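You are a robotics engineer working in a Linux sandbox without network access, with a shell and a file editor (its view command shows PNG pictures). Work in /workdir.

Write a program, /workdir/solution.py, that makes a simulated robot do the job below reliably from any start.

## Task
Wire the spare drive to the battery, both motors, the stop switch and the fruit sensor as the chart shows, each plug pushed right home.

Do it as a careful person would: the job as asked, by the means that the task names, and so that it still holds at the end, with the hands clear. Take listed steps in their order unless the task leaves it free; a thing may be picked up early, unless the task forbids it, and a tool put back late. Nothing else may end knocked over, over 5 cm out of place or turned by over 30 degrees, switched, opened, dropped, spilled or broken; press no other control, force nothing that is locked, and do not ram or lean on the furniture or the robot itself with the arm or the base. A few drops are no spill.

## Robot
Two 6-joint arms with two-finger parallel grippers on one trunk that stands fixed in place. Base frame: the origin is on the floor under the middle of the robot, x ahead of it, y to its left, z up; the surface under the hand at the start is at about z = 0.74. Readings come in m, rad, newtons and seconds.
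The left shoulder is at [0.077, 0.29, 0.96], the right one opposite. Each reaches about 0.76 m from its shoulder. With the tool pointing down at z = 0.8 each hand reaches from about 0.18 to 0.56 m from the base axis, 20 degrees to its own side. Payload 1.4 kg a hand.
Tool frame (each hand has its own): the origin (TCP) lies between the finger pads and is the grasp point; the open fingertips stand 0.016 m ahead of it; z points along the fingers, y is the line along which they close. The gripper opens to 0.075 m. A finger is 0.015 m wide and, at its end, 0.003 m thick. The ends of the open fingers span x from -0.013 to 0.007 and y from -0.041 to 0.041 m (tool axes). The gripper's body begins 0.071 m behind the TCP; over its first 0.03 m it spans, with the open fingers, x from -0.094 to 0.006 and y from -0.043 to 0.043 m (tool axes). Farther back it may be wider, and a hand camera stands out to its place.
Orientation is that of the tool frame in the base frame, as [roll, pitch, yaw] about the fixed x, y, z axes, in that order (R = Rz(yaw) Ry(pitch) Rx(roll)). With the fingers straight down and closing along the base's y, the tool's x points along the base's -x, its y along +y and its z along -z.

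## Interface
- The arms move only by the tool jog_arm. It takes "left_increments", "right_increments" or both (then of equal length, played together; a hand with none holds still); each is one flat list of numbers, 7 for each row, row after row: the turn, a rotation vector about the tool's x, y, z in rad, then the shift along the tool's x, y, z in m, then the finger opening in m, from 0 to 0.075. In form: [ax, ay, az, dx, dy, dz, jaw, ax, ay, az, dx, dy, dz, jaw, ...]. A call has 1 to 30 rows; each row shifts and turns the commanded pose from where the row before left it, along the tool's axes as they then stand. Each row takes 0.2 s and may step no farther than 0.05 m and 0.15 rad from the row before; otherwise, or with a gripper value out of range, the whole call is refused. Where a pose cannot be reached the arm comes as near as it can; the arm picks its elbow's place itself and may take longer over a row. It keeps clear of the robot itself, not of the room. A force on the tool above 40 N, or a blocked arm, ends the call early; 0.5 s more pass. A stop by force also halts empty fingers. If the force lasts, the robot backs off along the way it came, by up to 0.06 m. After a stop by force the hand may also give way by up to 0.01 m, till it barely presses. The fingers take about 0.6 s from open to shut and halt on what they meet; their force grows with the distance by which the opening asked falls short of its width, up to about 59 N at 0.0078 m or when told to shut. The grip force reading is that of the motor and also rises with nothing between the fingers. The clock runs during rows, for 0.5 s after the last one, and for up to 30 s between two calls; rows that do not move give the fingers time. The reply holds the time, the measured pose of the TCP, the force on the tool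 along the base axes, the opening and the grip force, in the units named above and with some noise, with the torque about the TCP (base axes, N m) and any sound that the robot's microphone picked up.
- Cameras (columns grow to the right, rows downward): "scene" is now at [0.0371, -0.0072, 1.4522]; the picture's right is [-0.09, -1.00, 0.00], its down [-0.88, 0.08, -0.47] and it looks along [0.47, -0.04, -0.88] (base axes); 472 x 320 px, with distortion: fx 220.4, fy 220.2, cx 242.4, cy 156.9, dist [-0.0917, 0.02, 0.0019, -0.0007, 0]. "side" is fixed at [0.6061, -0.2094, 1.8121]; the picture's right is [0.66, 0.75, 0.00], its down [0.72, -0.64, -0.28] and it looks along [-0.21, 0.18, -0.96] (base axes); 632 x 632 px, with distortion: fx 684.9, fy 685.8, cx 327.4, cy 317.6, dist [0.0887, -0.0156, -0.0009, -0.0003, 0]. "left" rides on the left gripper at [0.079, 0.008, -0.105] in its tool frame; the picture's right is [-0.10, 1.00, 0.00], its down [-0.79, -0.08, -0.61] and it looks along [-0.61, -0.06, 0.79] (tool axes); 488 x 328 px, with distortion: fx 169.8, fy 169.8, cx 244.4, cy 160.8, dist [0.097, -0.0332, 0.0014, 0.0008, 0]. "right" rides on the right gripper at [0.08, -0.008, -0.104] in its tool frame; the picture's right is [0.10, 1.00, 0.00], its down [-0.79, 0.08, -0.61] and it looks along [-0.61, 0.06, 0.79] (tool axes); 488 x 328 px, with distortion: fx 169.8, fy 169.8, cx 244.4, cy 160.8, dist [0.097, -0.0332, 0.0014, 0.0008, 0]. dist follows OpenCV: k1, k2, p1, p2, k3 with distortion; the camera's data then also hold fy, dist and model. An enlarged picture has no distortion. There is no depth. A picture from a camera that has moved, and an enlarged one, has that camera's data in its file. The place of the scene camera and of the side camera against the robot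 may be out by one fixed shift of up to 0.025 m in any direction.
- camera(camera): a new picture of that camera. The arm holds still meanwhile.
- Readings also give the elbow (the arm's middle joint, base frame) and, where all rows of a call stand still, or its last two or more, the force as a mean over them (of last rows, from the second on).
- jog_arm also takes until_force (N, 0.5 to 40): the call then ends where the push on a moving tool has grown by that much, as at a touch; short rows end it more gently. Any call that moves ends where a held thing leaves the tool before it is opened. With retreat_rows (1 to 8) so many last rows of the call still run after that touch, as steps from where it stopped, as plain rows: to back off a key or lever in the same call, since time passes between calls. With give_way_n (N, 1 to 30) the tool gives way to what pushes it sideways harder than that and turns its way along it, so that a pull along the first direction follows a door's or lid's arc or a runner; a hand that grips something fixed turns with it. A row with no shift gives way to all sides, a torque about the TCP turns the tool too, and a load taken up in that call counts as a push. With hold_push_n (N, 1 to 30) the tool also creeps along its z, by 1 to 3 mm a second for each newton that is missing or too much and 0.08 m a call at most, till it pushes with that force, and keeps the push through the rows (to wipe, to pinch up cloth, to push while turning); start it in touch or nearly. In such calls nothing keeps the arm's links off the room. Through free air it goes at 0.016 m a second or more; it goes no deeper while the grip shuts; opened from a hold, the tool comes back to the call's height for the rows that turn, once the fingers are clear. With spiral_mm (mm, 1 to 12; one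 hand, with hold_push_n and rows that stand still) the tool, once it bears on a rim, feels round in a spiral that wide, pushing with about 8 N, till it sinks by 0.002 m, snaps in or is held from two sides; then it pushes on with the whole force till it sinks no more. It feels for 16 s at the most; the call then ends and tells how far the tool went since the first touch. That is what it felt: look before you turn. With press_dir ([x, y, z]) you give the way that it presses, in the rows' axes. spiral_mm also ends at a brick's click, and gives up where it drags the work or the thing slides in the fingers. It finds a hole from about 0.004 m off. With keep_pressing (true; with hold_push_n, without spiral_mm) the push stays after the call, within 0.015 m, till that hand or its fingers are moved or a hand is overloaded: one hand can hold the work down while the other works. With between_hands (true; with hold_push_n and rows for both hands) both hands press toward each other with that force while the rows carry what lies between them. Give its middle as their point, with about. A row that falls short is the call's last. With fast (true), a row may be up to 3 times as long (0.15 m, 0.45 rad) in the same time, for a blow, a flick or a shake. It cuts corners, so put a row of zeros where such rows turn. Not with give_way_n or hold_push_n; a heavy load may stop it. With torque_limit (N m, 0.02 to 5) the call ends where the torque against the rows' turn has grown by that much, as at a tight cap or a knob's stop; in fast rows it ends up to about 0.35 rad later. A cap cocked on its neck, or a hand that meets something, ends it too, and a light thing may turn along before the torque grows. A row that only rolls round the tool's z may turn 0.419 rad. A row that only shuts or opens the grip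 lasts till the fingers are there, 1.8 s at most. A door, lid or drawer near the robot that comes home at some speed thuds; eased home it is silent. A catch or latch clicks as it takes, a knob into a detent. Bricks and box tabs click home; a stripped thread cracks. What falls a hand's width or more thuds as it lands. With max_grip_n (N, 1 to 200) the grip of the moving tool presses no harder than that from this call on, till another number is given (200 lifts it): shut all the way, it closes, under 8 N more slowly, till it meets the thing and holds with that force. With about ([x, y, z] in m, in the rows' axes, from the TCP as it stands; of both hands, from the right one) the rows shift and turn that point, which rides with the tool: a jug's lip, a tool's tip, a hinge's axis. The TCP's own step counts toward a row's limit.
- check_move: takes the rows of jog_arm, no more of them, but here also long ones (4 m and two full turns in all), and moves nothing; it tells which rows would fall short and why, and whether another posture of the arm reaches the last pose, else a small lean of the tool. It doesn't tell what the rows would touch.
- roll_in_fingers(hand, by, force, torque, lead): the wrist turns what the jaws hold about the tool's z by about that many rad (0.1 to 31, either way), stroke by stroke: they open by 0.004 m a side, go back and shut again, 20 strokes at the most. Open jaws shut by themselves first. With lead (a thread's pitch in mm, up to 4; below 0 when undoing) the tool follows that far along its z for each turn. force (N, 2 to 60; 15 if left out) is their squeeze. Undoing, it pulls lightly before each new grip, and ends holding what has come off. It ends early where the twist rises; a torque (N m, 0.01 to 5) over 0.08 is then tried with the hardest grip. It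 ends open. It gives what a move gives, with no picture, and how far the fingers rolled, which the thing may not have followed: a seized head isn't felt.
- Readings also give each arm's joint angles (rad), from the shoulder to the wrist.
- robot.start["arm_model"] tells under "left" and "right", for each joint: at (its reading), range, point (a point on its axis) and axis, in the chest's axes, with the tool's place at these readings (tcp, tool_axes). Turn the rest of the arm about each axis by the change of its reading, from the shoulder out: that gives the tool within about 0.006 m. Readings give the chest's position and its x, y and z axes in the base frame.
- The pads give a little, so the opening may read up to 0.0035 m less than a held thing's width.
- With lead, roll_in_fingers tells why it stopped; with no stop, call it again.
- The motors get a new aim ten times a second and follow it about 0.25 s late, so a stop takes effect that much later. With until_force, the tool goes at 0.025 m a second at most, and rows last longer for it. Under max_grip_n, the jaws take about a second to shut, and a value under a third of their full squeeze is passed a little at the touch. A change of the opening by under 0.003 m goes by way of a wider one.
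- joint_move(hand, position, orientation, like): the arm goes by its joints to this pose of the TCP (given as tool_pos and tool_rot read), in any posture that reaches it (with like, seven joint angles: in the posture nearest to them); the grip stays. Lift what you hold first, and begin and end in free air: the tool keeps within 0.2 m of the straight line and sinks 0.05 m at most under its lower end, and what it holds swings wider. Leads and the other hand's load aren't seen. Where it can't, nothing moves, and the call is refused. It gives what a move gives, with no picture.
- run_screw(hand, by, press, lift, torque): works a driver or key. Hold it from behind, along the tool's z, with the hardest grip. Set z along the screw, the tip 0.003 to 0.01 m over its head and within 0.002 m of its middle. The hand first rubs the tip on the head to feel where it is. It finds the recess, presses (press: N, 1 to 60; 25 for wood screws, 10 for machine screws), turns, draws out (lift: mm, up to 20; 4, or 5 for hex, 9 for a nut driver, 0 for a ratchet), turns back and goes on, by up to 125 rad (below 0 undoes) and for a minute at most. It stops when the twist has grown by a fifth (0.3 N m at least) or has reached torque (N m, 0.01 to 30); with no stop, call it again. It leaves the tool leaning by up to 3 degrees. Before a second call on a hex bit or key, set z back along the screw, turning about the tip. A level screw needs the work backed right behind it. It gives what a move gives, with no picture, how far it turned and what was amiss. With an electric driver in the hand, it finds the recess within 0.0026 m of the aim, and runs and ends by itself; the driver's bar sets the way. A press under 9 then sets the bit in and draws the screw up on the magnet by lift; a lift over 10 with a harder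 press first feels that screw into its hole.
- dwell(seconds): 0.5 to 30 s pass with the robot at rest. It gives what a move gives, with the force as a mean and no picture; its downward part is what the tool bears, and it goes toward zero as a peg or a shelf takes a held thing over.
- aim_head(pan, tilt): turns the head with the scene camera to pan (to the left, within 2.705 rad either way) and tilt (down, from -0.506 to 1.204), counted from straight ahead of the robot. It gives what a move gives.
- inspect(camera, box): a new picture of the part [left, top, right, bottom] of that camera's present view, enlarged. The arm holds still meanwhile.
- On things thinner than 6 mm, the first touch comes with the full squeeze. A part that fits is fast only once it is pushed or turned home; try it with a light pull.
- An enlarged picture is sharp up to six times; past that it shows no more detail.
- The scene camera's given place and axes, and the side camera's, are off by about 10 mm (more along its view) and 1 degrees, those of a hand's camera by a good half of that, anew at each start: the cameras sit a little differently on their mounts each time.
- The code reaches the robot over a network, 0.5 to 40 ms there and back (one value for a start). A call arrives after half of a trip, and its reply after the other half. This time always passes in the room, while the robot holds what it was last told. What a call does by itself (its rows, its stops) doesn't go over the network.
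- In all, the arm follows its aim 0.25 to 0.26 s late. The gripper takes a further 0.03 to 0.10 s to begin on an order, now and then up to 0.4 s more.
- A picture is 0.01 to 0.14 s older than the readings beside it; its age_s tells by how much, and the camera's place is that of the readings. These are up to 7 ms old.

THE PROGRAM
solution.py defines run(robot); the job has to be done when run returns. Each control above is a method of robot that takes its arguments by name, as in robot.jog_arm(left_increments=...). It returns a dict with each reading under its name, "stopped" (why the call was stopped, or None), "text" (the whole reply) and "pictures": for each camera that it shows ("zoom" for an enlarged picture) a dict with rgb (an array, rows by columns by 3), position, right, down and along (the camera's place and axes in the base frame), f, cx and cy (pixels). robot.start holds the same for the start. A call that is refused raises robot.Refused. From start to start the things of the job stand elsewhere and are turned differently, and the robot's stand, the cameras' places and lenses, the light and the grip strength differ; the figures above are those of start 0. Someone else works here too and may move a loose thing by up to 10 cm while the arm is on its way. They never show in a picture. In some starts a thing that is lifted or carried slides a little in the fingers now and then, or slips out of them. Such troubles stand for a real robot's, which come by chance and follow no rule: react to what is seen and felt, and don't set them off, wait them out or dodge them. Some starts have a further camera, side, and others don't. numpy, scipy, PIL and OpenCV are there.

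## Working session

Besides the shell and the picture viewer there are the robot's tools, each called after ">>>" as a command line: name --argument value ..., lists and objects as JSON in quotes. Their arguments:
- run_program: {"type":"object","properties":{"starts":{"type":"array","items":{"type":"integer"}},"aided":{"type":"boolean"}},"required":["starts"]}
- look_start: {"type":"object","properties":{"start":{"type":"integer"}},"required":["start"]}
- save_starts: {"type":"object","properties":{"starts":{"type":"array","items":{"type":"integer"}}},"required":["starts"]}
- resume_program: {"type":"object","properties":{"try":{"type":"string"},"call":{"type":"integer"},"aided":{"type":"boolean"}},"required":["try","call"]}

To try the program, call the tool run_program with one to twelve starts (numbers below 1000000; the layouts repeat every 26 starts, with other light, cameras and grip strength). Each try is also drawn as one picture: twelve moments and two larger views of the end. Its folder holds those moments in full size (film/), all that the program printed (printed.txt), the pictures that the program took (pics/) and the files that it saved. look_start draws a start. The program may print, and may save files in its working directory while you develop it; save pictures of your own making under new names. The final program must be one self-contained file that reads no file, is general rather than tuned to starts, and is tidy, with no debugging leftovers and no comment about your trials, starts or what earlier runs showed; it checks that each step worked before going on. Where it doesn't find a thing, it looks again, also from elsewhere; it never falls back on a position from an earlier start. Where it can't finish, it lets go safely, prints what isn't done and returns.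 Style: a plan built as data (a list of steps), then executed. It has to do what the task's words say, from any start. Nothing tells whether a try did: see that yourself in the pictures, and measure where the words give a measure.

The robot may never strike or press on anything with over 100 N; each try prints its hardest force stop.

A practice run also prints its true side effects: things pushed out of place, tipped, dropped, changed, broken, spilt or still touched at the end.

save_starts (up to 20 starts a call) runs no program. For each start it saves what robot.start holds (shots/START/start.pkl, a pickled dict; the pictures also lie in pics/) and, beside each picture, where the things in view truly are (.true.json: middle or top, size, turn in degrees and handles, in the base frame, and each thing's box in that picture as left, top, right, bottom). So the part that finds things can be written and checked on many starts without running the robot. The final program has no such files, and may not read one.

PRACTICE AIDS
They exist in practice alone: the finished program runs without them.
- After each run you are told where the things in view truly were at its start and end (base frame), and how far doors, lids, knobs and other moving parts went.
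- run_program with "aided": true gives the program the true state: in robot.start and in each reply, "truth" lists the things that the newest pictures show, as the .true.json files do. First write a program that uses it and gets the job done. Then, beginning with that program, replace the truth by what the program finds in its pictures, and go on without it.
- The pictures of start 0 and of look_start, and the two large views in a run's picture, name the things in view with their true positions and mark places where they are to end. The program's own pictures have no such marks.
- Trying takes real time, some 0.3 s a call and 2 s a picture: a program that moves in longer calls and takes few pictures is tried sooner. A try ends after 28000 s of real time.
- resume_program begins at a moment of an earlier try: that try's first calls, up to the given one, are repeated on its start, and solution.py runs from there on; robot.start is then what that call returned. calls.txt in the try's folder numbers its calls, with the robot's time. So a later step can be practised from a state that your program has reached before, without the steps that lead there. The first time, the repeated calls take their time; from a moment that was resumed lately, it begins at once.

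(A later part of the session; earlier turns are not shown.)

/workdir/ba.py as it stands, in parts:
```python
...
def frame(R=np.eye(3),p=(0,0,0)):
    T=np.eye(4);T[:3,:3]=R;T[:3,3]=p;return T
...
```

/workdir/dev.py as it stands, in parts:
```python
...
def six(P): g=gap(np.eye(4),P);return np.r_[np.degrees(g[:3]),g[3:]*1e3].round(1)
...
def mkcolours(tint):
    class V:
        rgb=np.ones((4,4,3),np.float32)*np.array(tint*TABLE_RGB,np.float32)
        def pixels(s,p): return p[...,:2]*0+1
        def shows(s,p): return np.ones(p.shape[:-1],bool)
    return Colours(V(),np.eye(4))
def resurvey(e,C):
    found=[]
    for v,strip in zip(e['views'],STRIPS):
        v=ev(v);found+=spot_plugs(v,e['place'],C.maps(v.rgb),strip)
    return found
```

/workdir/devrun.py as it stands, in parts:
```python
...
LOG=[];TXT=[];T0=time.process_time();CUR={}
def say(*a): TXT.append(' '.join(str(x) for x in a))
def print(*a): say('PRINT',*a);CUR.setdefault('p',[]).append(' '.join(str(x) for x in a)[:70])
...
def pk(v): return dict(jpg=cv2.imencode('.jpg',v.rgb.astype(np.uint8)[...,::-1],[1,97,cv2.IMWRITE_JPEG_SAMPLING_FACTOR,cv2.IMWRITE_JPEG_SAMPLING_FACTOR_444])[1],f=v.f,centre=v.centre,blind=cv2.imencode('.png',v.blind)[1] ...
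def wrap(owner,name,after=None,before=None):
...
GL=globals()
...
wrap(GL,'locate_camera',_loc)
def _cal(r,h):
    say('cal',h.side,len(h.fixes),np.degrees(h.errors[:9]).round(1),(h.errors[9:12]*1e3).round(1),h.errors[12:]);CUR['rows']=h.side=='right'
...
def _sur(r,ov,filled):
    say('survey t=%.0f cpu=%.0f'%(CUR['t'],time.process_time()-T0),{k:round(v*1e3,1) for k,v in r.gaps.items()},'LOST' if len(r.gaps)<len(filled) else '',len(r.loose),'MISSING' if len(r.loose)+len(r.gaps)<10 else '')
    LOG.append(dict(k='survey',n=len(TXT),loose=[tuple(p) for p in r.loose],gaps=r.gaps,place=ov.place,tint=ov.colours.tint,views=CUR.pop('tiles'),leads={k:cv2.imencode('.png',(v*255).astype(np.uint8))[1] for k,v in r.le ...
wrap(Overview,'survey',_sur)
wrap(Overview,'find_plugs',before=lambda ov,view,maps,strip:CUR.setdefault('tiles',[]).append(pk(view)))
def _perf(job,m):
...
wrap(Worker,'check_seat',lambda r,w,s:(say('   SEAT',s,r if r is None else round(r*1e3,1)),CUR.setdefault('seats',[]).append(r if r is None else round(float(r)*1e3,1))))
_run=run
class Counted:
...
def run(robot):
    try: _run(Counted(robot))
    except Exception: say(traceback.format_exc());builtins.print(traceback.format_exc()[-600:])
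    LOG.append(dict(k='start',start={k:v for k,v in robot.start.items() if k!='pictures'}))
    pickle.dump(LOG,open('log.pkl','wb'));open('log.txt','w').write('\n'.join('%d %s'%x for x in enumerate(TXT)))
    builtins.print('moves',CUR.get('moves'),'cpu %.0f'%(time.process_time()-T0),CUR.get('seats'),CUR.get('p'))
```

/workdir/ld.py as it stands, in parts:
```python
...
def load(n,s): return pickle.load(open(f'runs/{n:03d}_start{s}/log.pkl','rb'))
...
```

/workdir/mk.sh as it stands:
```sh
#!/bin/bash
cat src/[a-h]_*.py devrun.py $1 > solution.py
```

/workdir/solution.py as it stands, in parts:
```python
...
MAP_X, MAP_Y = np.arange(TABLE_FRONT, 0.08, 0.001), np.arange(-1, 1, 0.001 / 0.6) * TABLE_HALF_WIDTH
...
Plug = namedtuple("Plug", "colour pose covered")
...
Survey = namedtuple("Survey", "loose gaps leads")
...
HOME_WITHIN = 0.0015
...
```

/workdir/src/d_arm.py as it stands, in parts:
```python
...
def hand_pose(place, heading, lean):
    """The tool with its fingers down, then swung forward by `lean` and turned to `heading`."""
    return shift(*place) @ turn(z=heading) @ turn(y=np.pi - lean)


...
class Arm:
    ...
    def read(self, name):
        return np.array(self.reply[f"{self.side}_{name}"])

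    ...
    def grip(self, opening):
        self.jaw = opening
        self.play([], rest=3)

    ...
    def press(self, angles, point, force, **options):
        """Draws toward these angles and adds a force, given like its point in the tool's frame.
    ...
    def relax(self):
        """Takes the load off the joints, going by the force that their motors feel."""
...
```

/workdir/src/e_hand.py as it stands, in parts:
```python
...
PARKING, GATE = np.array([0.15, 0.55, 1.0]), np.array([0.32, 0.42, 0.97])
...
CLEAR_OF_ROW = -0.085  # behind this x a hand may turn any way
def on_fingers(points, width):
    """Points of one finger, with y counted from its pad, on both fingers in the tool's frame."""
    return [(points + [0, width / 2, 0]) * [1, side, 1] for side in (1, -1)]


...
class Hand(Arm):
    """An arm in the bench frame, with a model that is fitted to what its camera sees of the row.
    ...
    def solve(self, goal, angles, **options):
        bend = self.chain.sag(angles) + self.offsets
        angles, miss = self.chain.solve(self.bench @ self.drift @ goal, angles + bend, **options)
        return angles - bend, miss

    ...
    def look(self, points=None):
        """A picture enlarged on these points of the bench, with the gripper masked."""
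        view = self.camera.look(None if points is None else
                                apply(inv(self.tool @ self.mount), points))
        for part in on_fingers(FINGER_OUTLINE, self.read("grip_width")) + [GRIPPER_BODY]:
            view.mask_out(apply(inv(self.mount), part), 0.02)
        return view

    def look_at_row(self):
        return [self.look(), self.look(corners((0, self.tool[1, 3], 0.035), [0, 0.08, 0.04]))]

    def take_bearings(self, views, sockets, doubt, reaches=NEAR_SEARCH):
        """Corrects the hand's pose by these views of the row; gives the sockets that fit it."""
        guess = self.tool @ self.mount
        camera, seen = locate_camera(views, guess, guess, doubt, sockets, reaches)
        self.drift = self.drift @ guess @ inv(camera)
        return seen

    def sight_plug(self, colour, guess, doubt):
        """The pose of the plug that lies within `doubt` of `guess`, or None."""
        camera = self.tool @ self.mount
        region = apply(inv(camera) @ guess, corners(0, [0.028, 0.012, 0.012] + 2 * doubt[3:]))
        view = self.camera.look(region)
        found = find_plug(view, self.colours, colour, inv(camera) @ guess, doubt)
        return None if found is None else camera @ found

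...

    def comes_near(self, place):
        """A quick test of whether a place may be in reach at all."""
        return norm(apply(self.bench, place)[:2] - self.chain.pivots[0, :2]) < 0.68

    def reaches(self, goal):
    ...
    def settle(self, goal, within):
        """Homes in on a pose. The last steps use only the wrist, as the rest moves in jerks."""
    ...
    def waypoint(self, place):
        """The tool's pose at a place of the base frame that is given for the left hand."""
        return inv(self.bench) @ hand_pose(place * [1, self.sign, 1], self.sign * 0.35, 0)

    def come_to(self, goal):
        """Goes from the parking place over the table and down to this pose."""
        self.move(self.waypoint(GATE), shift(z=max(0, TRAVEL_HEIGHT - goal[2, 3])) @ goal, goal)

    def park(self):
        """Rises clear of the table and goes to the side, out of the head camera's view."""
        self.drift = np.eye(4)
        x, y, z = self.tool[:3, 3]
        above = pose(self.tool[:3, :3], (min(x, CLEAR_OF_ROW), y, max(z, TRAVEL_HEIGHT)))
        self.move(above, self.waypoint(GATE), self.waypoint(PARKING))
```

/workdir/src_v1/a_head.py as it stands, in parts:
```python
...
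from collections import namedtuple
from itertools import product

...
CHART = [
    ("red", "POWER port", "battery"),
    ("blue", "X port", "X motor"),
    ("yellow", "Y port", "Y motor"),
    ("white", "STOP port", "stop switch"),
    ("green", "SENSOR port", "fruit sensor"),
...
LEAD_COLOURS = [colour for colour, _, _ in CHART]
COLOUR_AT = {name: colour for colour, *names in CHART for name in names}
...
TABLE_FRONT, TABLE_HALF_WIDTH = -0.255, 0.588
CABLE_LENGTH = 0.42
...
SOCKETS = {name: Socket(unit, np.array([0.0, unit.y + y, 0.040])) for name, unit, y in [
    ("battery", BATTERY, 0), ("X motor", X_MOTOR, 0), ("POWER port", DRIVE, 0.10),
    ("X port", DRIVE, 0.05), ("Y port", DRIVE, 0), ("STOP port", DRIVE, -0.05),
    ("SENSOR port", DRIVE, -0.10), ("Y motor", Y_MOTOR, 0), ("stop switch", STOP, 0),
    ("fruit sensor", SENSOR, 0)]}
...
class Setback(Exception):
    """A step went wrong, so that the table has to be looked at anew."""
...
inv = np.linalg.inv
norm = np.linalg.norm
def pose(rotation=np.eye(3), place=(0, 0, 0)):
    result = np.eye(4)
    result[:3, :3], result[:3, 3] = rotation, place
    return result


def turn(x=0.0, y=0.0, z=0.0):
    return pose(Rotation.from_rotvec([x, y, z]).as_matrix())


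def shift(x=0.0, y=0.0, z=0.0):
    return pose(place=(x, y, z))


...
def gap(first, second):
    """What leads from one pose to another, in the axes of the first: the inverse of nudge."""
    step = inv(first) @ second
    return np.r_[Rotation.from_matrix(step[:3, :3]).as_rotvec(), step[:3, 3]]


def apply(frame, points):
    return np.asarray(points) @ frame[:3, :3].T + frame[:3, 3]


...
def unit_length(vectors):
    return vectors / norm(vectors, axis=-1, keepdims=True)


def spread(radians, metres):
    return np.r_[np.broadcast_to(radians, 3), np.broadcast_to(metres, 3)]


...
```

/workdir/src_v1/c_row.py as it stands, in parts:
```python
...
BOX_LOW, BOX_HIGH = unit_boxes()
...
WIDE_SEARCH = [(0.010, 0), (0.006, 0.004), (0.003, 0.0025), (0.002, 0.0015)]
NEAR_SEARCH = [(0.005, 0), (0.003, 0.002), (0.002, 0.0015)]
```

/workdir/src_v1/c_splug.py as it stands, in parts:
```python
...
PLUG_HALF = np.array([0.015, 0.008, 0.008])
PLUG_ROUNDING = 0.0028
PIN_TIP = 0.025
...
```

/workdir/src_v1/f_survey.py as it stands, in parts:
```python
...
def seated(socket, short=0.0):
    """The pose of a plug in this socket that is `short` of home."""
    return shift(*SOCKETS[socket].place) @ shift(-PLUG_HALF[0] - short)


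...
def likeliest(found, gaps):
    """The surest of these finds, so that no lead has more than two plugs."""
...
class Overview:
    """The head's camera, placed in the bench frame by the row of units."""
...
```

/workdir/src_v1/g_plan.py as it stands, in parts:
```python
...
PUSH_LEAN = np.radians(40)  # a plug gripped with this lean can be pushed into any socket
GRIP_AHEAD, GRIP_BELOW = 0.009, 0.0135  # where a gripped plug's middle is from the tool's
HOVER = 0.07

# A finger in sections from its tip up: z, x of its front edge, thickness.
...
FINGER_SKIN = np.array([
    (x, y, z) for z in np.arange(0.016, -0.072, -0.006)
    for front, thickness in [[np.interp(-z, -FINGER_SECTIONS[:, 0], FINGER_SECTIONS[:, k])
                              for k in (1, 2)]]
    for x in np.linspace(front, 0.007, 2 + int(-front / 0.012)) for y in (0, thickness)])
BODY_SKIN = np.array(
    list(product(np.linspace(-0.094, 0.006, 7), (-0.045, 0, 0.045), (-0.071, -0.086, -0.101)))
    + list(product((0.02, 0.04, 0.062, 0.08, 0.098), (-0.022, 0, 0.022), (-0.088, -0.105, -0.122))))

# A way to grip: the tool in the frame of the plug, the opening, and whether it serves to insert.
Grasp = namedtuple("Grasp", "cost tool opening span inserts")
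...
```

```bash
cd /workdir && python - <<'EOF'
s=open('src/g_plan.py').read()
s=s[:s.index('# A way to grip')]+'''# A way to grip: the tool in the plug's frame, the opening, the part of the plug that the fingers
# need free, and whether the plug can be inserted like that.
Grasp = namedtuple("Grasp", "cost tool opening span inserts")
# What a hand is to do with a plug. `spot` is where to lay it down, if only for want of better.
Move = namedtuple("Move", "cost action hand plug grasp socket spot")


def list_grasps():
    """From the plain grasp to those that are skewed, tipped sideways or off the plug's middle."""
    grasps = []
    for skew, roll, lean, along in product((0, -15, 15, -30, 30, -45, 45), (0, -12, 12, -24, 24),
                                           (40, 25, 10), (0, 0.012)):
        cost = abs(skew) / 20 + abs(roll) / 10 + (40 - lean) / 15 + 100 * along
        skew, roll, lean = np.radians([skew, roll, lean])
        opening = max(0.025 if roll else 0.028, 0.022 / np.cos(skew) + 0.018 * abs(np.tan(skew)))
        behind = GRIP_AHEAD * np.sin(lean) / np.sin(PUSH_LEAN)
        tool = turn(z=skew) @ turn(x=roll) @ hand_pose((-behind, 0, 0), 0, lean)
        tips = apply(tool, np.concatenate(on_fingers(FINGER_SKIN, opening)))
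        lowest = 0.001 if roll else 0.0045
        tool = shift(along, 0, lowest - PLUG_HALF[2] - tips[:, 2].min()) @ tool
        span = (along - 0.009 - 0.008 * np.tan(lean), along + 0.008)
        grasps.append(Grasp(cost, tool, opening, span, along == 0 and lean == PUSH_LEAN))
    return sorted(grasps, key=lambda grasp: grasp.cost)


GRASPS = list_grasps()
PLAIN = GRASPS[0]


def level(plug):
    """The plug's pose less its roll."""
    x, y, z = plug[:3, 0]
    return shift(*plug[:3, 3]) @ turn(z=np.arctan2(y, x)) @ turn(y=-np.arcsin(z))


def squared(grasp):
    """The tool in the plug's frame once the closing fingers have turned the plug square."""
    square = Rotation.align_vectors([[0, 1, 0]], [grasp.tool[:3, 1]])[0].as_matrix()
    along = shift(np.mean(grasp.span))
    tool = along @ pose(square) @ inv(along) @ grasp.tool
    return shift(y=-tool[1, 3]) @ tool


def grasp_pose(plug, grasp):
    """The tool's pose for this grasp, with the fingertips kept off the table."""
    tool = level(plug) @ grasp.tool
    tips = apply(tool, np.concatenate(on_fingers(FINGER_SKIN[:4], grasp.opening)))
    return shift(z=max(0, 0.001 - tips[:, 2].min())) @ tool


def raised(tool, height):
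    """The tool drawn up between its fingers, so that they pass nothing beside them."""
    across = tool[:3, 1]
    return shift(*height * unit_length([0, 0, 1] - across[2] * across)) @ tool


def clearance(tool, opening, plugs):
    """How near the gripper comes to the units and to the plugs at these poses."""
    points = apply(tool, np.concatenate(on_fingers(FINGER_SKIN, opening) + [BODY_SKIN]))
    outside = [np.maximum(BOX_LOW[:, None] - points, points - BOX_HIGH[:, None])]
    outside += [abs(apply(inv(plug), points)[None] + [0.003, 0, 0]) - PLUG_HALF - [0.007, 0, 0]
                for plug in plugs]
    return norm(np.maximum(np.concatenate(outside), 0), axis=-1).min()


def place_of(plug):
    return plug.pose[:3, 3]


def obstacles(survey, but):
    return ([plug.pose for plug in survey.loose if plug is not but]
            + [seated(*entry) for entry in survey.gaps.items()])


def cheapest(moves):
    return min(filter(None, moves), key=lambda move: move.cost, default=None)


class Planner:
    """Chooses the next move on the table as a survey shows it, and avoids what has `failed`."""

    def __init__(self, hands, survey, failed):
        self.hands, self.survey, self.failed = hands, survey, failed

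    def loose(self, colour):
        """The loose plugs of a lead, from right to left."""
        plugs = [plug for plug in self.survey.loose if plug.colour == colour]
        return sorted(plugs, key=lambda plug: place_of(plug)[1])

    def servers(self, socket):
        """The hands that can push a plug into this socket, the nearer one first."""
        hands = [hand for hand in self.hands if
                 all(hand.reaches(seated(socket, short) @ PLAIN.tool) for short in (-0.01, 0.04))]
        return sorted(hands, key=lambda hand: hand.stretch(SOCKETS[socket].place))

    def grasp(self, hand, plug, to_insert=False, also=()):
        """The plainest grasp of this plug that the hand reaches without touching anything else."""
        if hand.stretch(place_of(plug)) > ARM_SPAN:
            return None
        plugs = [other for other in obstacles(self.survey, plug) + list(also)
                 if norm(other[:3, 3] - place_of(plug)) < 0.22]
        failed = [move.grasp for move in self.failed
                  if move.hand is hand and norm(place_of(move.plug) - place_of(plug)) < 0.01]
        for grasp in GRASPS:
            covered = (grasp.span[0] < plug.covered) & (plug.covered < grasp.span[1])
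            if covered.any() or any(grasp is other for other in failed):
                continue
            tool = grasp_pose(plug.pose, grasp)
            if ((grasp.inserts or not to_insert and True)
                    and all(clearance(raised(tool, height), grasp.opening, plugs) > 0.0025
                            for height in (0, 0.015, 0.03, 0.05, HOVER))
                    and hand.reaches(tool) and hand.reaches(raised(tool, HOVER))):
                return grasp
        return None

    def spot(self, hand, plug, grasp, takers, near):
        """A bare place `near` another to which the hand can bring a plug for one of `takers`."""
        survey = self.survey
        others = sum(image for colour, image in survey.leads.items() if colour != plug.colour)
        room = cv2.distanceTransform((others < 0.5).astype(np.uint8), cv2.DIST_L2, 3) * 0.001
        ends = [place_of(other) for other in self.loose(plug.colour) if other is not plug]
        anchors = [seated(socket, 0.025)[:3, 3] for socket in survey.gaps
                   if COLOUR_AT[socket] == plug.colour]
        x, y, heading = SPOTS
        places = np.column_stack([x, y, 0 * x + PLUG_HALF[2]])
        ways = np.column_stack([np.cos(heading), np.sin(heading), 0 * x])
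        free = np.min([room[np.searchsorted(MAP_X, x + along * ways[:, 0]),
                            np.searchsorted(MAP_Y, y + along * ways[:, 1])]
                       for along in (-0.025, -0.01, 0.005, 0.018)], axis=0)
        costs = 4 * norm(places - near, axis=1) + 60 * np.maximum(0.022 - free, 0)
        costs += 10 * np.maximum(TABLE_FRONT + 0.06 - (x - 0.08 * ways[:, 0]), 0)
        for end in ends + anchors:
            costs -= 0.4 * (unit_length(places - end) * ways).sum(axis=1)
        for anchor in anchors:
            costs[norm(places - 0.06 * ways - anchor, axis=1) > CABLE_LENGTH - 0.08] = np.inf
        costs[norm(places - place_of(plug), axis=1) < 0.04] = np.inf
        plugs = obstacles(survey, plug)
        for index in np.argsort(costs)[:np.isfinite(costs).sum()]:
            spot = shift(*places[index]) @ turn(z=heading[index])
            able = [taker for taker in takers if taker.stretch(places[index]) < ARM_SPAN]
            if (able and hand.stretch(places[index]) < ARM_SPAN
                    and clearance(spot @ PLAIN.tool, 0.04, plugs) > 0.008
                    and clearance(spot @ squared(grasp), 0.03, plugs) > 0.005
                    and hand.reaches(spot @ squared(grasp))
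                    and any(all(taker.reaches(spot @ turn(z=skew) @ PLAIN.tool)
                                for skew in (-0.15, 0.15)) for taker in able)):
                return spot
        return None

    def relay(self, plug, takers, near):
        """The cheapest way to lay a plug down `near` a place, if possible for one of `takers`."""
        grasps = [(hand, self.grasp(hand, plug)) for hand in self.hands]
        grasps = sorted([pair for pair in grasps if pair[1]], key=lambda pair: pair[1].cost)
        for (extra, able), (hand, grasp) in product([(3, takers), (9, self.hands)], grasps):
            spot = self.spot(hand, plug, grasp, able, near)
            if spot is not None:
                return Move(grasp.cost + extra, "lay_down", hand, plug, grasp, None, spot)
        return None

    def insertion(self, plug, socket):
        """The move that inserts this plug, or else one that prepares for that."""
        moves, takers = [], self.servers(socket)
        for rank, hand in enumerate(takers):
            grasp = self.grasp(hand, plug, to_insert=True)
            if grasp:
                moves.append(Move(grasp.cost + rank, "insert", hand, plug, grasp, socket, None))
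        halfway = (place_of(plug) + SOCKETS[socket].place) / 2
        return cheapest(moves) or self.relay(plug, takers, [-0.13, halfway[1], 0])

    def clearing(self, move):
        """The move that fetches out a plug which this insertion would shut in, if there is one."""
        blocking = [seated(move.socket), seated(move.socket, 0.03)]
        for plug in self.survey.loose:
            if (plug is not move.plug and norm(place_of(plug) - SOCKETS[move.socket].place) < 0.08
                    and not any(self.grasp(hand, plug, True, blocking) for hand in self.hands)):
                return self.relay(plug, self.hands, place_of(plug))
        return None

    def wiring(self, colour, sockets):
        """The next move for this lead. Its left plug goes to its left socket, and the end that
        pushes less cable toward the other one goes first."""
        for socket in sockets:
            if self.survey.gaps.get(socket, 0) > HOME_WITHIN:
                plug = Plug(colour, seated(socket, self.survey.gaps[socket]), np.zeros(0))
                return cheapest(Move(0, "press_home", hand, plug, PLAIN, socket, None)
                                for hand in self.servers(socket))
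        free = sorted(set(sockets) - set(self.survey.gaps), key=lambda name: SOCKETS[name].place[1])
        plugs, moves = self.loose(colour), []
        for plug, socket in (zip if len(plugs) == len(free) else product)(plugs, free):
            slack = sum(max(0, norm(place_of(other) - place_of(plug))
                            - norm(place_of(other) - SOCKETS[socket].place))
                        for other in plugs if other is not plug)
            move = self.insertion(plug, socket)
            moves.append(move and move._replace(cost=move.cost + 20 * slack))
        move = cheapest(moves)
        if move and move.action == "insert":
            spot = self.spot(move.hand, move.plug, move.grasp, self.hands, place_of(move.plug))
            return self.clearing(move) or move._replace(spot=spot)
        return move

    def drawing(self, colour, port):
        """The move that draws a lead to the right until its left plug has come to its port."""
        plugs, hand, port_y = self.loose(colour), self.hands[1], SOCKETS[port].place[1]
        if len(plugs) < 2 or place_of(plugs[1])[1] < port_y + 0.03:
            return None
        grasp = self.grasp(hand, plugs[0])
        near = [place_of(plugs[0])[0], port_y - DRAW_OUT, 0]
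        spot = grasp and self.spot(hand, plugs[0], grasp, [hand], near)
        return None if spot is None else Move(0, "draw", hand, plugs[0], grasp, port, spot)
'''
s=s.replace('''            if covered.any() or any(grasp is other for other in failed):
                continue
            tool = grasp_pose(plug.pose, grasp)
            if ((grasp.inserts or not to_insert and True)
                    and all(clearance(raised(tool, height), grasp.opening, plugs) > 0.0025
                            for height in (0, 0.015, 0.03, 0.05, HOVER))
''','''            if (covered.any() or to_insert and not grasp.inserts
                    or any(grasp is other for other in failed)):
                continue
            tool = grasp_pose(plug.pose, grasp)
            if (all(clearance(raised(tool, height), grasp.opening, plugs) > 0.0025
                    for height in (0, 0.015, 0.03, 0.05, HOVER))
''')
s=s.replace('''GRIP_AHEAD, GRIP_BELOW = 0.009, 0.0135  # where a gripped plug's middle is from the tool's
HOVER = 0.07
''','''GRIP_AHEAD = 0.009  # how far a gripped plug's middle is ahead of the tool's
HOVER = 0.07
ARM_SPAN = 0.68
DRAW_OUT = 0.5  # how far from its port a lead's right plug is drawn

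# Where a plug may be laid down: x, y, heading.
SPOTS = np.reshape(np.meshgrid(np.arange(-0.2, -0.075, 0.01), np.arange(-0.52, 0.5, 0.02),
                               np.radians(np.arange(-90, 91, 15))), (3, -1))
''')
s=s.replace('''BODY_SKIN = np.array(
    list(product(np.linspace(-0.094, 0.006, 7), (-0.045, 0, 0.045), (-0.071, -0.086, -0.101)))
    + list(product((0.02, 0.04, 0.062, 0.08, 0.098), (-0.022, 0, 0.022), (-0.088, -0.105, -0.122))))
''','''BODY_SKIN = np.array([
    *product(np.linspace(-0.094, 0.006, 7), (-0.045, 0, 0.045), (-0.071, -0.086, -0.101)),
    *product((0.02, 0.04, 0.062, 0.08, 0.098), (-0.022, 0, 0.022), (-0.088, -0.105, -0.122))])
''')
open('src/g_plan.py','w').write(s)
s=open('src/e_hand.py').read()
s=s.replace('''    def comes_near(self, place):
        """A quick test of whether a place may be in reach at all."""
        return norm(apply(self.bench, place)[:2] - self.chain.pivots[0, :2]) < 0.68
''','''    def stretch(self, place):
        """How far from the shoulder a place is, seen from above."""
        return norm(apply(self.bench, place)[:2] - self.chain.pivots[0, :2])
''')
open('src/e_hand.py','w').write(s)
EOF
cat > src/h_work.py <<'EOF'


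# ---------------------------------------------------------------- handling plugs

CARRY_HEIGHT = 0.075
PIN_LENGTH = PIN_TIP - PLUG_HALF[0]
ENTERING_FORCES = (3, 5, 7, 8, 8)
SEATING_FORCES = (14, 18, 23)


def grip_width(roll):
    """The opening read with a plug that stands in the fingers rolled by so much."""
    core = 2 * (PLUG_HALF[1] - PLUG_ROUNDING) * (abs(np.cos(roll)) + abs(np.sin(roll)))
    return core + 2 * PLUG_ROUNDING - 0.001


class Worker:
    """Carries out one move. `held` is the plug's pose in the tool's frame."""

    def __init__(self, move, free_sockets):
        self.move, self.hand, self.free_sockets = move, move.hand, free_sockets
        self.colour = move.plug.colour
        self.held = None

    def take(self):
        """Comes down on the plug, looking at it anew on the way, and grips it."""
        hand, plug, grasp = self.hand, self.move.plug.pose, self.move.grasp
        hand.jaw = grasp.opening
        hand.come_to(raised(grasp_pose(plug, grasp), HOVER))
        doubt = np.array([0.2, 0.1, 0.12, 0.007, 0.007, 0.003])
        for height, within in ((0.03, 0.004), (0.016, 0.002), (0, 0.0015)):
            plug = hand.sight_plug(self.colour, plug, doubt)
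            if plug is None:
                raise Setback(f"the {self.colour} plug is not where it was seen")
            doubt = np.array([0.1, 0.05, 0.05, 0.003, 0.002, 0.002])
            hand.settle(raised(grasp_pose(plug, grasp), height), within)
        hand.grip(0)
        roll = (gap(hand.tool @ inv(squared(grasp)), plug)[0] + np.pi / 4) % (np.pi / 2) - np.pi / 4
        width = hand.read("grip_width")
        if not 0.013 < width < grip_width(roll) + 0.002:
            raise Setback(f"the fingers did not shut on the {self.colour} plug alone")
        self.held = inv(squared(grasp)) @ turn(x=roll if width > grip_width(0.15) else 0)

    def check_hold(self, doubt=spread(0.05, 0.003)):
        """Sees how the plug sits in the fingers now."""
        hand = self.hand
        for scale in (1, 3) if hand.read("grip_width") > 0.012 else ():
            plug = hand.sight_plug(self.colour, hand.tool @ self.held, scale * doubt)
            if plug is not None:
                self.held = inv(hand.tool) @ plug
                return
        raise Setback(f"the {self.colour} plug is not properly in the fingers")

    def tool_for(self, plug):
        """The tool's pose, with its fingers side by side, that puts the plug in line with this."""
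        axis = self.held[:3, 0]
        up = unit_length(np.cross(axis, [0, 1, 0]))
        return plug @ inv(pose(np.column_stack([axis, np.cross(up, axis), up]), self.held[:3, 3]))

    def carry(self, goal):
        """Draws the plug out from under what lies on it, lifts it and brings it to this pose."""
        hand, path = self.hand, []
        plug = level(hand.tool @ self.held)
        if (self.move.plug.covered > 0).any():
            path.append(shift(*-0.03 * plug[:3, 0]) @ raised(hand.tool, 0.003))
        path.append(raised(path[-1] if path else hand.tool, 0.02))
        x, y, _ = apply(path[-1] @ self.held, [-0.025, 0, 0])
        lifted = pose(plug[:3, :3], (min(x, CLEAR_OF_ROW), y, CARRY_HEIGHT))
        hand.move(*path, self.tool_for(lifted), self.tool_for(goal))

    def set_down(self, spot):
        self.hand.move(self.tool_for(pose(spot[:3, :3], (*spot[:2, 3], CARRY_HEIGHT))))
        self.hand.settle(self.tool_for(shift(z=0.002) @ spot), 0.003)
        self.let_go()

    def let_go(self):
        hand = self.hand
        hand.relax()
        hand.grip(max(hand.jaw, PLAIN.opening))
        self.held = None
        hand.move(raised(hand.tool, 0.03))

    def give_up(self):
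        """Lets go of the plug safely: in its socket, at its spot, or else on the table below."""
        hand = self.hand
        hand.relax()
        if self.held is not None and hand.read("grip_width") > 0.012 and not self.is_in():
            plug = level(hand.tool @ self.held)
            x, y, _ = plug[:3, 3]
            below = pose(plug[:3, :3], (min(x, CLEAR_OF_ROW), y, PLUG_HALF[2]))
            for spot in (self.move.spot, below)[self.move.spot is None:]:
                with suppress(Setback):
                    hand.relax()
                    hand.move(shift(min(0, CLEAR_OF_ROW - x)) @ hand.tool)
                    return self.set_down(spot)
        self.let_go()

    def pin(self):
        """How deep the pin's tip is in the socket, and how far from its middle in y and z."""
        tip = apply(self.hand.tool @ self.held, [PIN_TIP, 0, 0]) - SOCKETS[self.move.socket].place
        return tip[0], tip[1:]

    def is_in(self):
        return self.move.socket is not None and self.pin()[0] > PIN_LENGTH / 2

    def at_depth(self, depth):
        return self.tool_for(seated(self.move.socket, PIN_LENGTH - depth))

    def face_socket(self):
        """Makes sure where the hand is before the socket."""
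        hand = self.hand
        views = hand.look_at_row()
        for doubt, reaches in (spread(0.02, 0.005), NEAR_SEARCH), (spread(0.03, 0.01), WIDE_SEARCH):
            hand.drift = np.eye(4)
            if self.move.socket in hand.take_bearings(views, self.free_sockets, doubt, reaches):
                return
        hand.drift = np.eye(4)
        raise Setback(f"the {self.move.socket} is not in sight")

    def sight_pin(self):
        self.hand.take_bearings([self.hand.look()], self.free_sockets, spread(0.008, 0.002))
        return self.pin()

    def push(self, depth, force, **options):
        """Draws the pin to this depth and adds a force to it, given in the bench's axes."""
        hand = self.hand
        angles = hand.solve(self.at_depth(depth), hand.angles)[0]
        hand.press(angles, apply(self.held, [PIN_TIP, 0, 0]), force @ hand.tool[:3, :3], **options)

    def creep_up(self):
        """Brings the pin up to the socket in short steps, so that no joint has to turn back."""
        for depth in (-0.018, -0.012, -0.007):
            self.hand.move(self.at_depth(depth))
        self.check_hold()
        depth, aside = self.sight_pin()
        for _ in range(10):
            ahead = min(depth + 0.003, 0.002) if norm(aside) < 0.002 else min(depth, -0.001)
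            self.hand.move(self.at_depth(ahead))
            depth, aside = self.pin()
            if depth > 0.0005 and norm(aside) < 0.0025:
                return

    def enter(self):
        """Presses the pin lightly into the socket's mouth; tells whether it has gone in."""
        depth, aside = self.sight_pin()
        for force in ENTERING_FORCES:
            if norm(aside) > 0.0045:
                break
            inward = -0.6 * aside / max(norm(aside), 0.0015)
            self.push(max(depth, 0) + 0.003, force * np.r_[1, inward])
            depth, aside = self.sight_pin()
            if depth > 0.0028 and norm(aside) < 0.001:
                return True
        return False

    def seat(self):
        """Pushes the plug home, harder each time until it snaps in or is seen to be there."""
        way = [float(part) for part in self.held[:3, 0]]
        for force in SEATING_FORCES:
            with suppress(Setback):
                self.push(PIN_LENGTH, np.array([11, 0, 0]), rest=8, hold_push_n=force,
                          press_dir=way, keep_pressing=True)
            if "snap" in self.hand.reply["text"]:
                return True
            self.hand.relax()
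            self.check_hold()
            if self.sight_pin()[0] > PIN_LENGTH - 0.001:
                break
        return self.is_in()

    def insert(self):
        hand, socket = self.hand, self.move.socket
        self.carry(shift(CLEAR_OF_ROW, SOCKETS[socket].place[1], CARRY_HEIGHT))
        self.check_hold(np.array([0.12, 0.12, 0.05, 0.004, 0.002, 0.003]))
        home = self.at_depth(PIN_LENGTH)
        if clearance(home, 0.016, []) < 0.001 or not hand.reaches(home):
            raise Setback(f"the {self.colour} plug sits askew in the fingers")
        for _ in range(4):
            hand.move(self.at_depth(-0.025))
            self.face_socket()
            self.creep_up()
            if self.enter() and self.seat():
                return self.let_go()
            hand.relax()
        raise Setback(f"the {self.colour} plug does not enter the {socket}")

    def press_home(self):
        self.check_hold()
        self.hand.take_bearings(self.hand.look_at_row(), self.free_sockets, spread(0.02, 0.005))
        self.seat()
        self.let_go()

    def lay_down(self):
        self.carry(shift(z=CARRY_HEIGHT - PLUG_HALF[2]) @ self.move.spot)
        self.set_down(self.move.spot)

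    def draw(self):
        spot = self.move.spot
        end = SOCKETS[self.move.socket].place[1] - DRAW_OUT
        self.carry(pose(spot[:3, :3], (spot[0, 3], min(end, spot[1, 3]), CARRY_HEIGHT)))
        self.set_down(spot)


# ---------------------------------------------------------------- the job

MOVES_PER_LEAD = 10


class Job:
    """The steps of the plan. `tried` holds the sockets that a plug has been brought to."""

    def __init__(self, robot):
        self.robot = robot
        self.hands = [Hand(robot, "left"), Hand(robot, "right")]
        self.overview, self.survey = None, None
        self.tried, self.failed = set(), []

    def find_bench(self):
        for hand in self.hands:
            hand.move(hand.waypoint(GATE), hand.waypoint(PARKING))
        self.overview = Overview(self.robot)

    def calibrate(self):
        for hand in self.hands:
            hand.calibrate(self.overview.bench)
            hand.park()

    def planner(self):
        self.survey = self.survey or self.overview.survey(self.tried)
        return Planner(self.hands, self.survey, self.failed)

    def draw_over(self, colour, port, unit):
        for _ in range(3):
            move = self.planner().drawing(colour, port)
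            if move is None:
                return
            self.perform(move)

    def wire(self, colour, *sockets):
        for _ in range(MOVES_PER_LEAD):
            move = self.planner().wiring(colour, sockets)
            if move is None:
                return
            self.perform(move)

    def perform(self, move):
        worker = Worker(move, set(SOCKETS) - set(self.survey.gaps))
        self.survey = None
        if move.action == "insert":
            self.tried.add(move.socket)
        try:
            worker.take()
            getattr(worker, move.action)()
        except Setback as setback:
            print(f"Trying again: {setback}.")
            self.failed.append(move)
            with suppress(Setback):
                worker.give_up()
        for _ in range(3):
            with suppress(Setback):
                return move.hand.park()
        raise Setback(f"the {move.hand.side} hand cannot get clear of the table")

    def report(self):
        gaps = self.planner().survey.gaps
        undone = [socket for socket in SOCKETS if gaps.get(socket, 1) > HOME_WITHIN]
        print(f"Not done: no plug is home in the {', '.join(undone)}." if undone else
              "All ten plugs are home.")


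PLAN = [("find_bench",), ("calibrate",),
        *[("draw_over", *line) for line in CHART[2:]],
        *[("wire", *line) for line in CHART * 2],
        ("report",)]


def run(robot):
    job = Job(robot)
    try:
        for name, *arguments in PLAN:
            getattr(job, name)(*arguments)
    except Setback as setback:
        print(f"Not done: the wiring is unfinished, as {setback}.")
EOF
sed -i 's/^from itertools import product/from contextlib import suppress\nfrom itertools import product/' src/a_head.py
python - <<'EOF'
s=open('/workdir/devrun.py').read()
a=s.index("wrap(Overview,'find_plugs'");b=s.index("_run=run")
s=s[:a]+'''wrap(GL,'spot_plugs',before=lambda view,camera,maps,strip:CUR.setdefault('tiles',[]).append(pk(view)))
def _perf(job,m):
    LOG.append(dict(k='hands',bench=job.hands[0].rough_bench,errors=[h.errors for h in job.hands]))
    say('MOVE call',CUR.get('calls'),m.action,m.hand.side,m.plug.colour,six(m.plug.pose).round().astype(int),'cov',(m.plug.covered*1e3).round().astype(int),'grasp %.1f'%m.grasp.cost,'->',m.socket,None if m.spot is None else six(m.spot)[2:5].round().astype(int));CUR['moves']=CUR.get('moves','')+(m.plug.colour[0].upper() if m.action=='insert' else m.plug.colour[0])
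wrap(Job,'perform',before=_perf)
wrap(Hand,'sight_plug',lambda r,h,c,g,d:CUR.get('taking') and r is not None and say('   plug',six(r),'tool z %.1f'%(h.tool[2,3]*1e3)))
wrap(Worker,'take',lambda r,w,*a:(CUR.update(taking=0),say('   gripped',w.hand.read('grip_width'),six(w.hand.tool)[3:])),lambda *a:CUR.update(taking=1))
def _pin(w): d,a=w.pin();return (np.r_[d,a]*1e3).round(1)
wrap(Worker,'sight_pin',lambda r,w:say('   pin',CUR['pre'],'->',_pin(w),'F',w.hand.read('ft_force'),CUR['ns']),lambda w:CUR.update(pre=_pin(w)))
wrap(Worker,'face_socket',lambda r,w:say('   pin face',CUR['pre'],'->',_pin(w),CUR['ns']),lambda w:CUR.update(pre=_pin(w)))
wrap(Worker,'check_hold',lambda r,w,*a:say('   pin held',six(w.held@PLAIN.tool)))
wrap(Worker,'creep_up',lambda r,w:say('   pin creep',CUR.pop('steps')),lambda w:CUR.update(steps=[],w=w))
wrap(Hand,'move',lambda r,h,*a,**k:'steps' in CUR and CUR['steps'].append(_pin(CUR['w']).tolist()))
wrap(Worker,'push',before=lambda w,d,f,**k:say('   push',f.round(1),k.get('hold_push_n','')))
wrap(Worker,'enter',lambda r,w:r or say('   NO ENTRY'))
wrap(Worker,'let_go',before=lambda w:CUR.update(taking=0))
wrap(Worker,'give_up',before=lambda w:CUR.pop('steps',0))
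wrap(Arm,'relax',lambda r,h:norm(h.read('ft_force'))>4 and say('   relaxed',h.read('ft_force')))
'''+s[b:]
s=s.replace("def _cal(r,h):","def _cal(r,h,b):").replace("CUR.get('seats'),CUR.get('p'))","'calls',CUR.get('calls'),[p.replace('Trying again: the ','')[:45] for p in CUR.get('p',[])][-7:])")
s=s.replace("{k:round(v*1e3,1) for k,v in r.gaps.items()},'LOST' if len(r.gaps)<len(filled) else ''","[round(float(v)*1e3,1) for v in r.gaps.values()],set(filled)-set(r.gaps) or ''")
open('/workdir/devrun.py','w').write(s)
EOF
./mk.sh && python -c "import solution" && cat > t19.py <<'EOF'
from dev import *
L=load(18,0);S=[e for e in L if e['k']=='survey'];C=mkcolours(S[0]['tint'])
st=pickle.load(open('shots/0/start.pkl','rb'))
class RB: start=st
H=[Hand(RB,s) for s in('left','right')]
hs=[e for e in L if e['k']=='hands'][0]
for h in H: h.bench=h.rough_bench=hs['bench']
def mksurvey(e):
    return Survey(likeliest(resurvey(e,C),e['gaps']),e['gaps'],{k:cv2.imdecode(v,0)/255 for k,v in e['leads'].items()})
def sh(m): return m and (round(m.cost,1),m.action,m.hand.side,six(m.plug.pose)[2:5].round(),m.grasp.cost,m.socket,None if m.spot is None else six(m.spot)[2:5].round())
for e in (S[0],S[14],S[-1]):
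  P=Planner(H,mksurvey(e),[])
  for c,*so in CHART:
    t=time.time();print(c,sh(P.wiring(c,so)),'%.1f'%(time.time()-t), sh(P.drawing(c,so[0])) if c in LEAD_COLOURS[2:] else '')
EOF
python t19.py
```

```text
red (0.0, 'insert', 'left', array([  89., -191.,  359.]), 0.0, 'battery', array([  90., -180.,  320.])) 0.2 
blue (2.7, 'insert', 'left', array([ 86., -34.,  30.]), 2.7, 'X motor', array([  60., -110.,  100.])) 0.1 
yellow (4.2, 'lay_down', 'right', array([ 86., -34.,  30.]), 1.2, None, array([  90., -100.,  100.])) 0.2 (0, 'draw', 'right', array([ -98., -218., -318.]), 1.5, 'Y port', array([ -90., -190., -500.]))
white (np.float64(1.0), 'insert', 'right', array([  88., -118.,   18.]), 0.0, 'STOP port', array([  90., -120.,   60.])) 0.1 (0, 'draw', 'right', array([ -92., -124., -449.]), 0.0, 'STOP port', array([ -90., -120., -520.]))
green (3.0, 'lay_down', 'left', array([-94., -80.,   0.]), 0.0, None, array([ -60., -150., -200.])) 0.5 (0, 'draw', 'right', array([-94., -80.,   0.]), 3.25, 'SENSOR port', array([ -90.,  -80., -520.]))
red None 0.0 
blue None 0.0 
yellow (np.float64(1.0), 'insert', 'left', array([  41., -104.,  101.]), 0.0, 'Y port', array([  45., -140.,   80.])) 0.1 (0, 'draw', 'right', array([ -98., -218., -319.]), 1.5, 'Y port', array([ -90., -190., -500.]))
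white (np.float64(1.0), 'insert', 'right', array([  88., -118.,   18.]), 0.0, 'STOP port', array([  90., -140.,  -20.])) 0.1 (0, 'draw', 'right', array([ -92., -124., -449.]), 0.0, 'STOP port', array([ -90., -120., -520.]))
green (3.8, 'lay_down', 'left', array([-94., -80.,   0.]), 0.75, None, array([ -60.,  -80., -220.])) 0.5 (0, 'draw', 'right', array([-94., -80.,   0.]), 3.25, 'SENSOR port', array([ -90.,  -80., -520.]))
red None 0.0 
blue None 0.0 
yellow (0.0, 'insert', 'right', array([  19., -136.,   38.]), 0.0, 'Y motor', array([  90., -180.,  120.])) 0.0 None
white None 0.0 None
green (0, 'press_home', 'right', array([   0.,  -18., -100.]), 0.0, 'SENSOR port', None) 0.0 None
```

```bash
cd /workdir && python - <<'EOF'
s=open('src/h_work.py').read()
s=s.replace('''            move = self.planner().drawing(colour, port)
            if move is None:
                return
            self.perform(move)
''','''            move = self.planner().drawing(colour, port)
            if move is None or self.perform(move):
                return
''')
s=s.replace('''    def perform(self, move):
''','''    def perform(self, move):
        """Carries out a move and parks the hand; tells whether the move went as planned."""
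''')
s=s.replace('''                return move.hand.park()
''','''                move.hand.park()
                return not any(move is other for other in self.failed)
''')
open('src/h_work.py','w').write(s)
EOF
./mk.sh && python -c "import solution"
```

```text
(no output)
```

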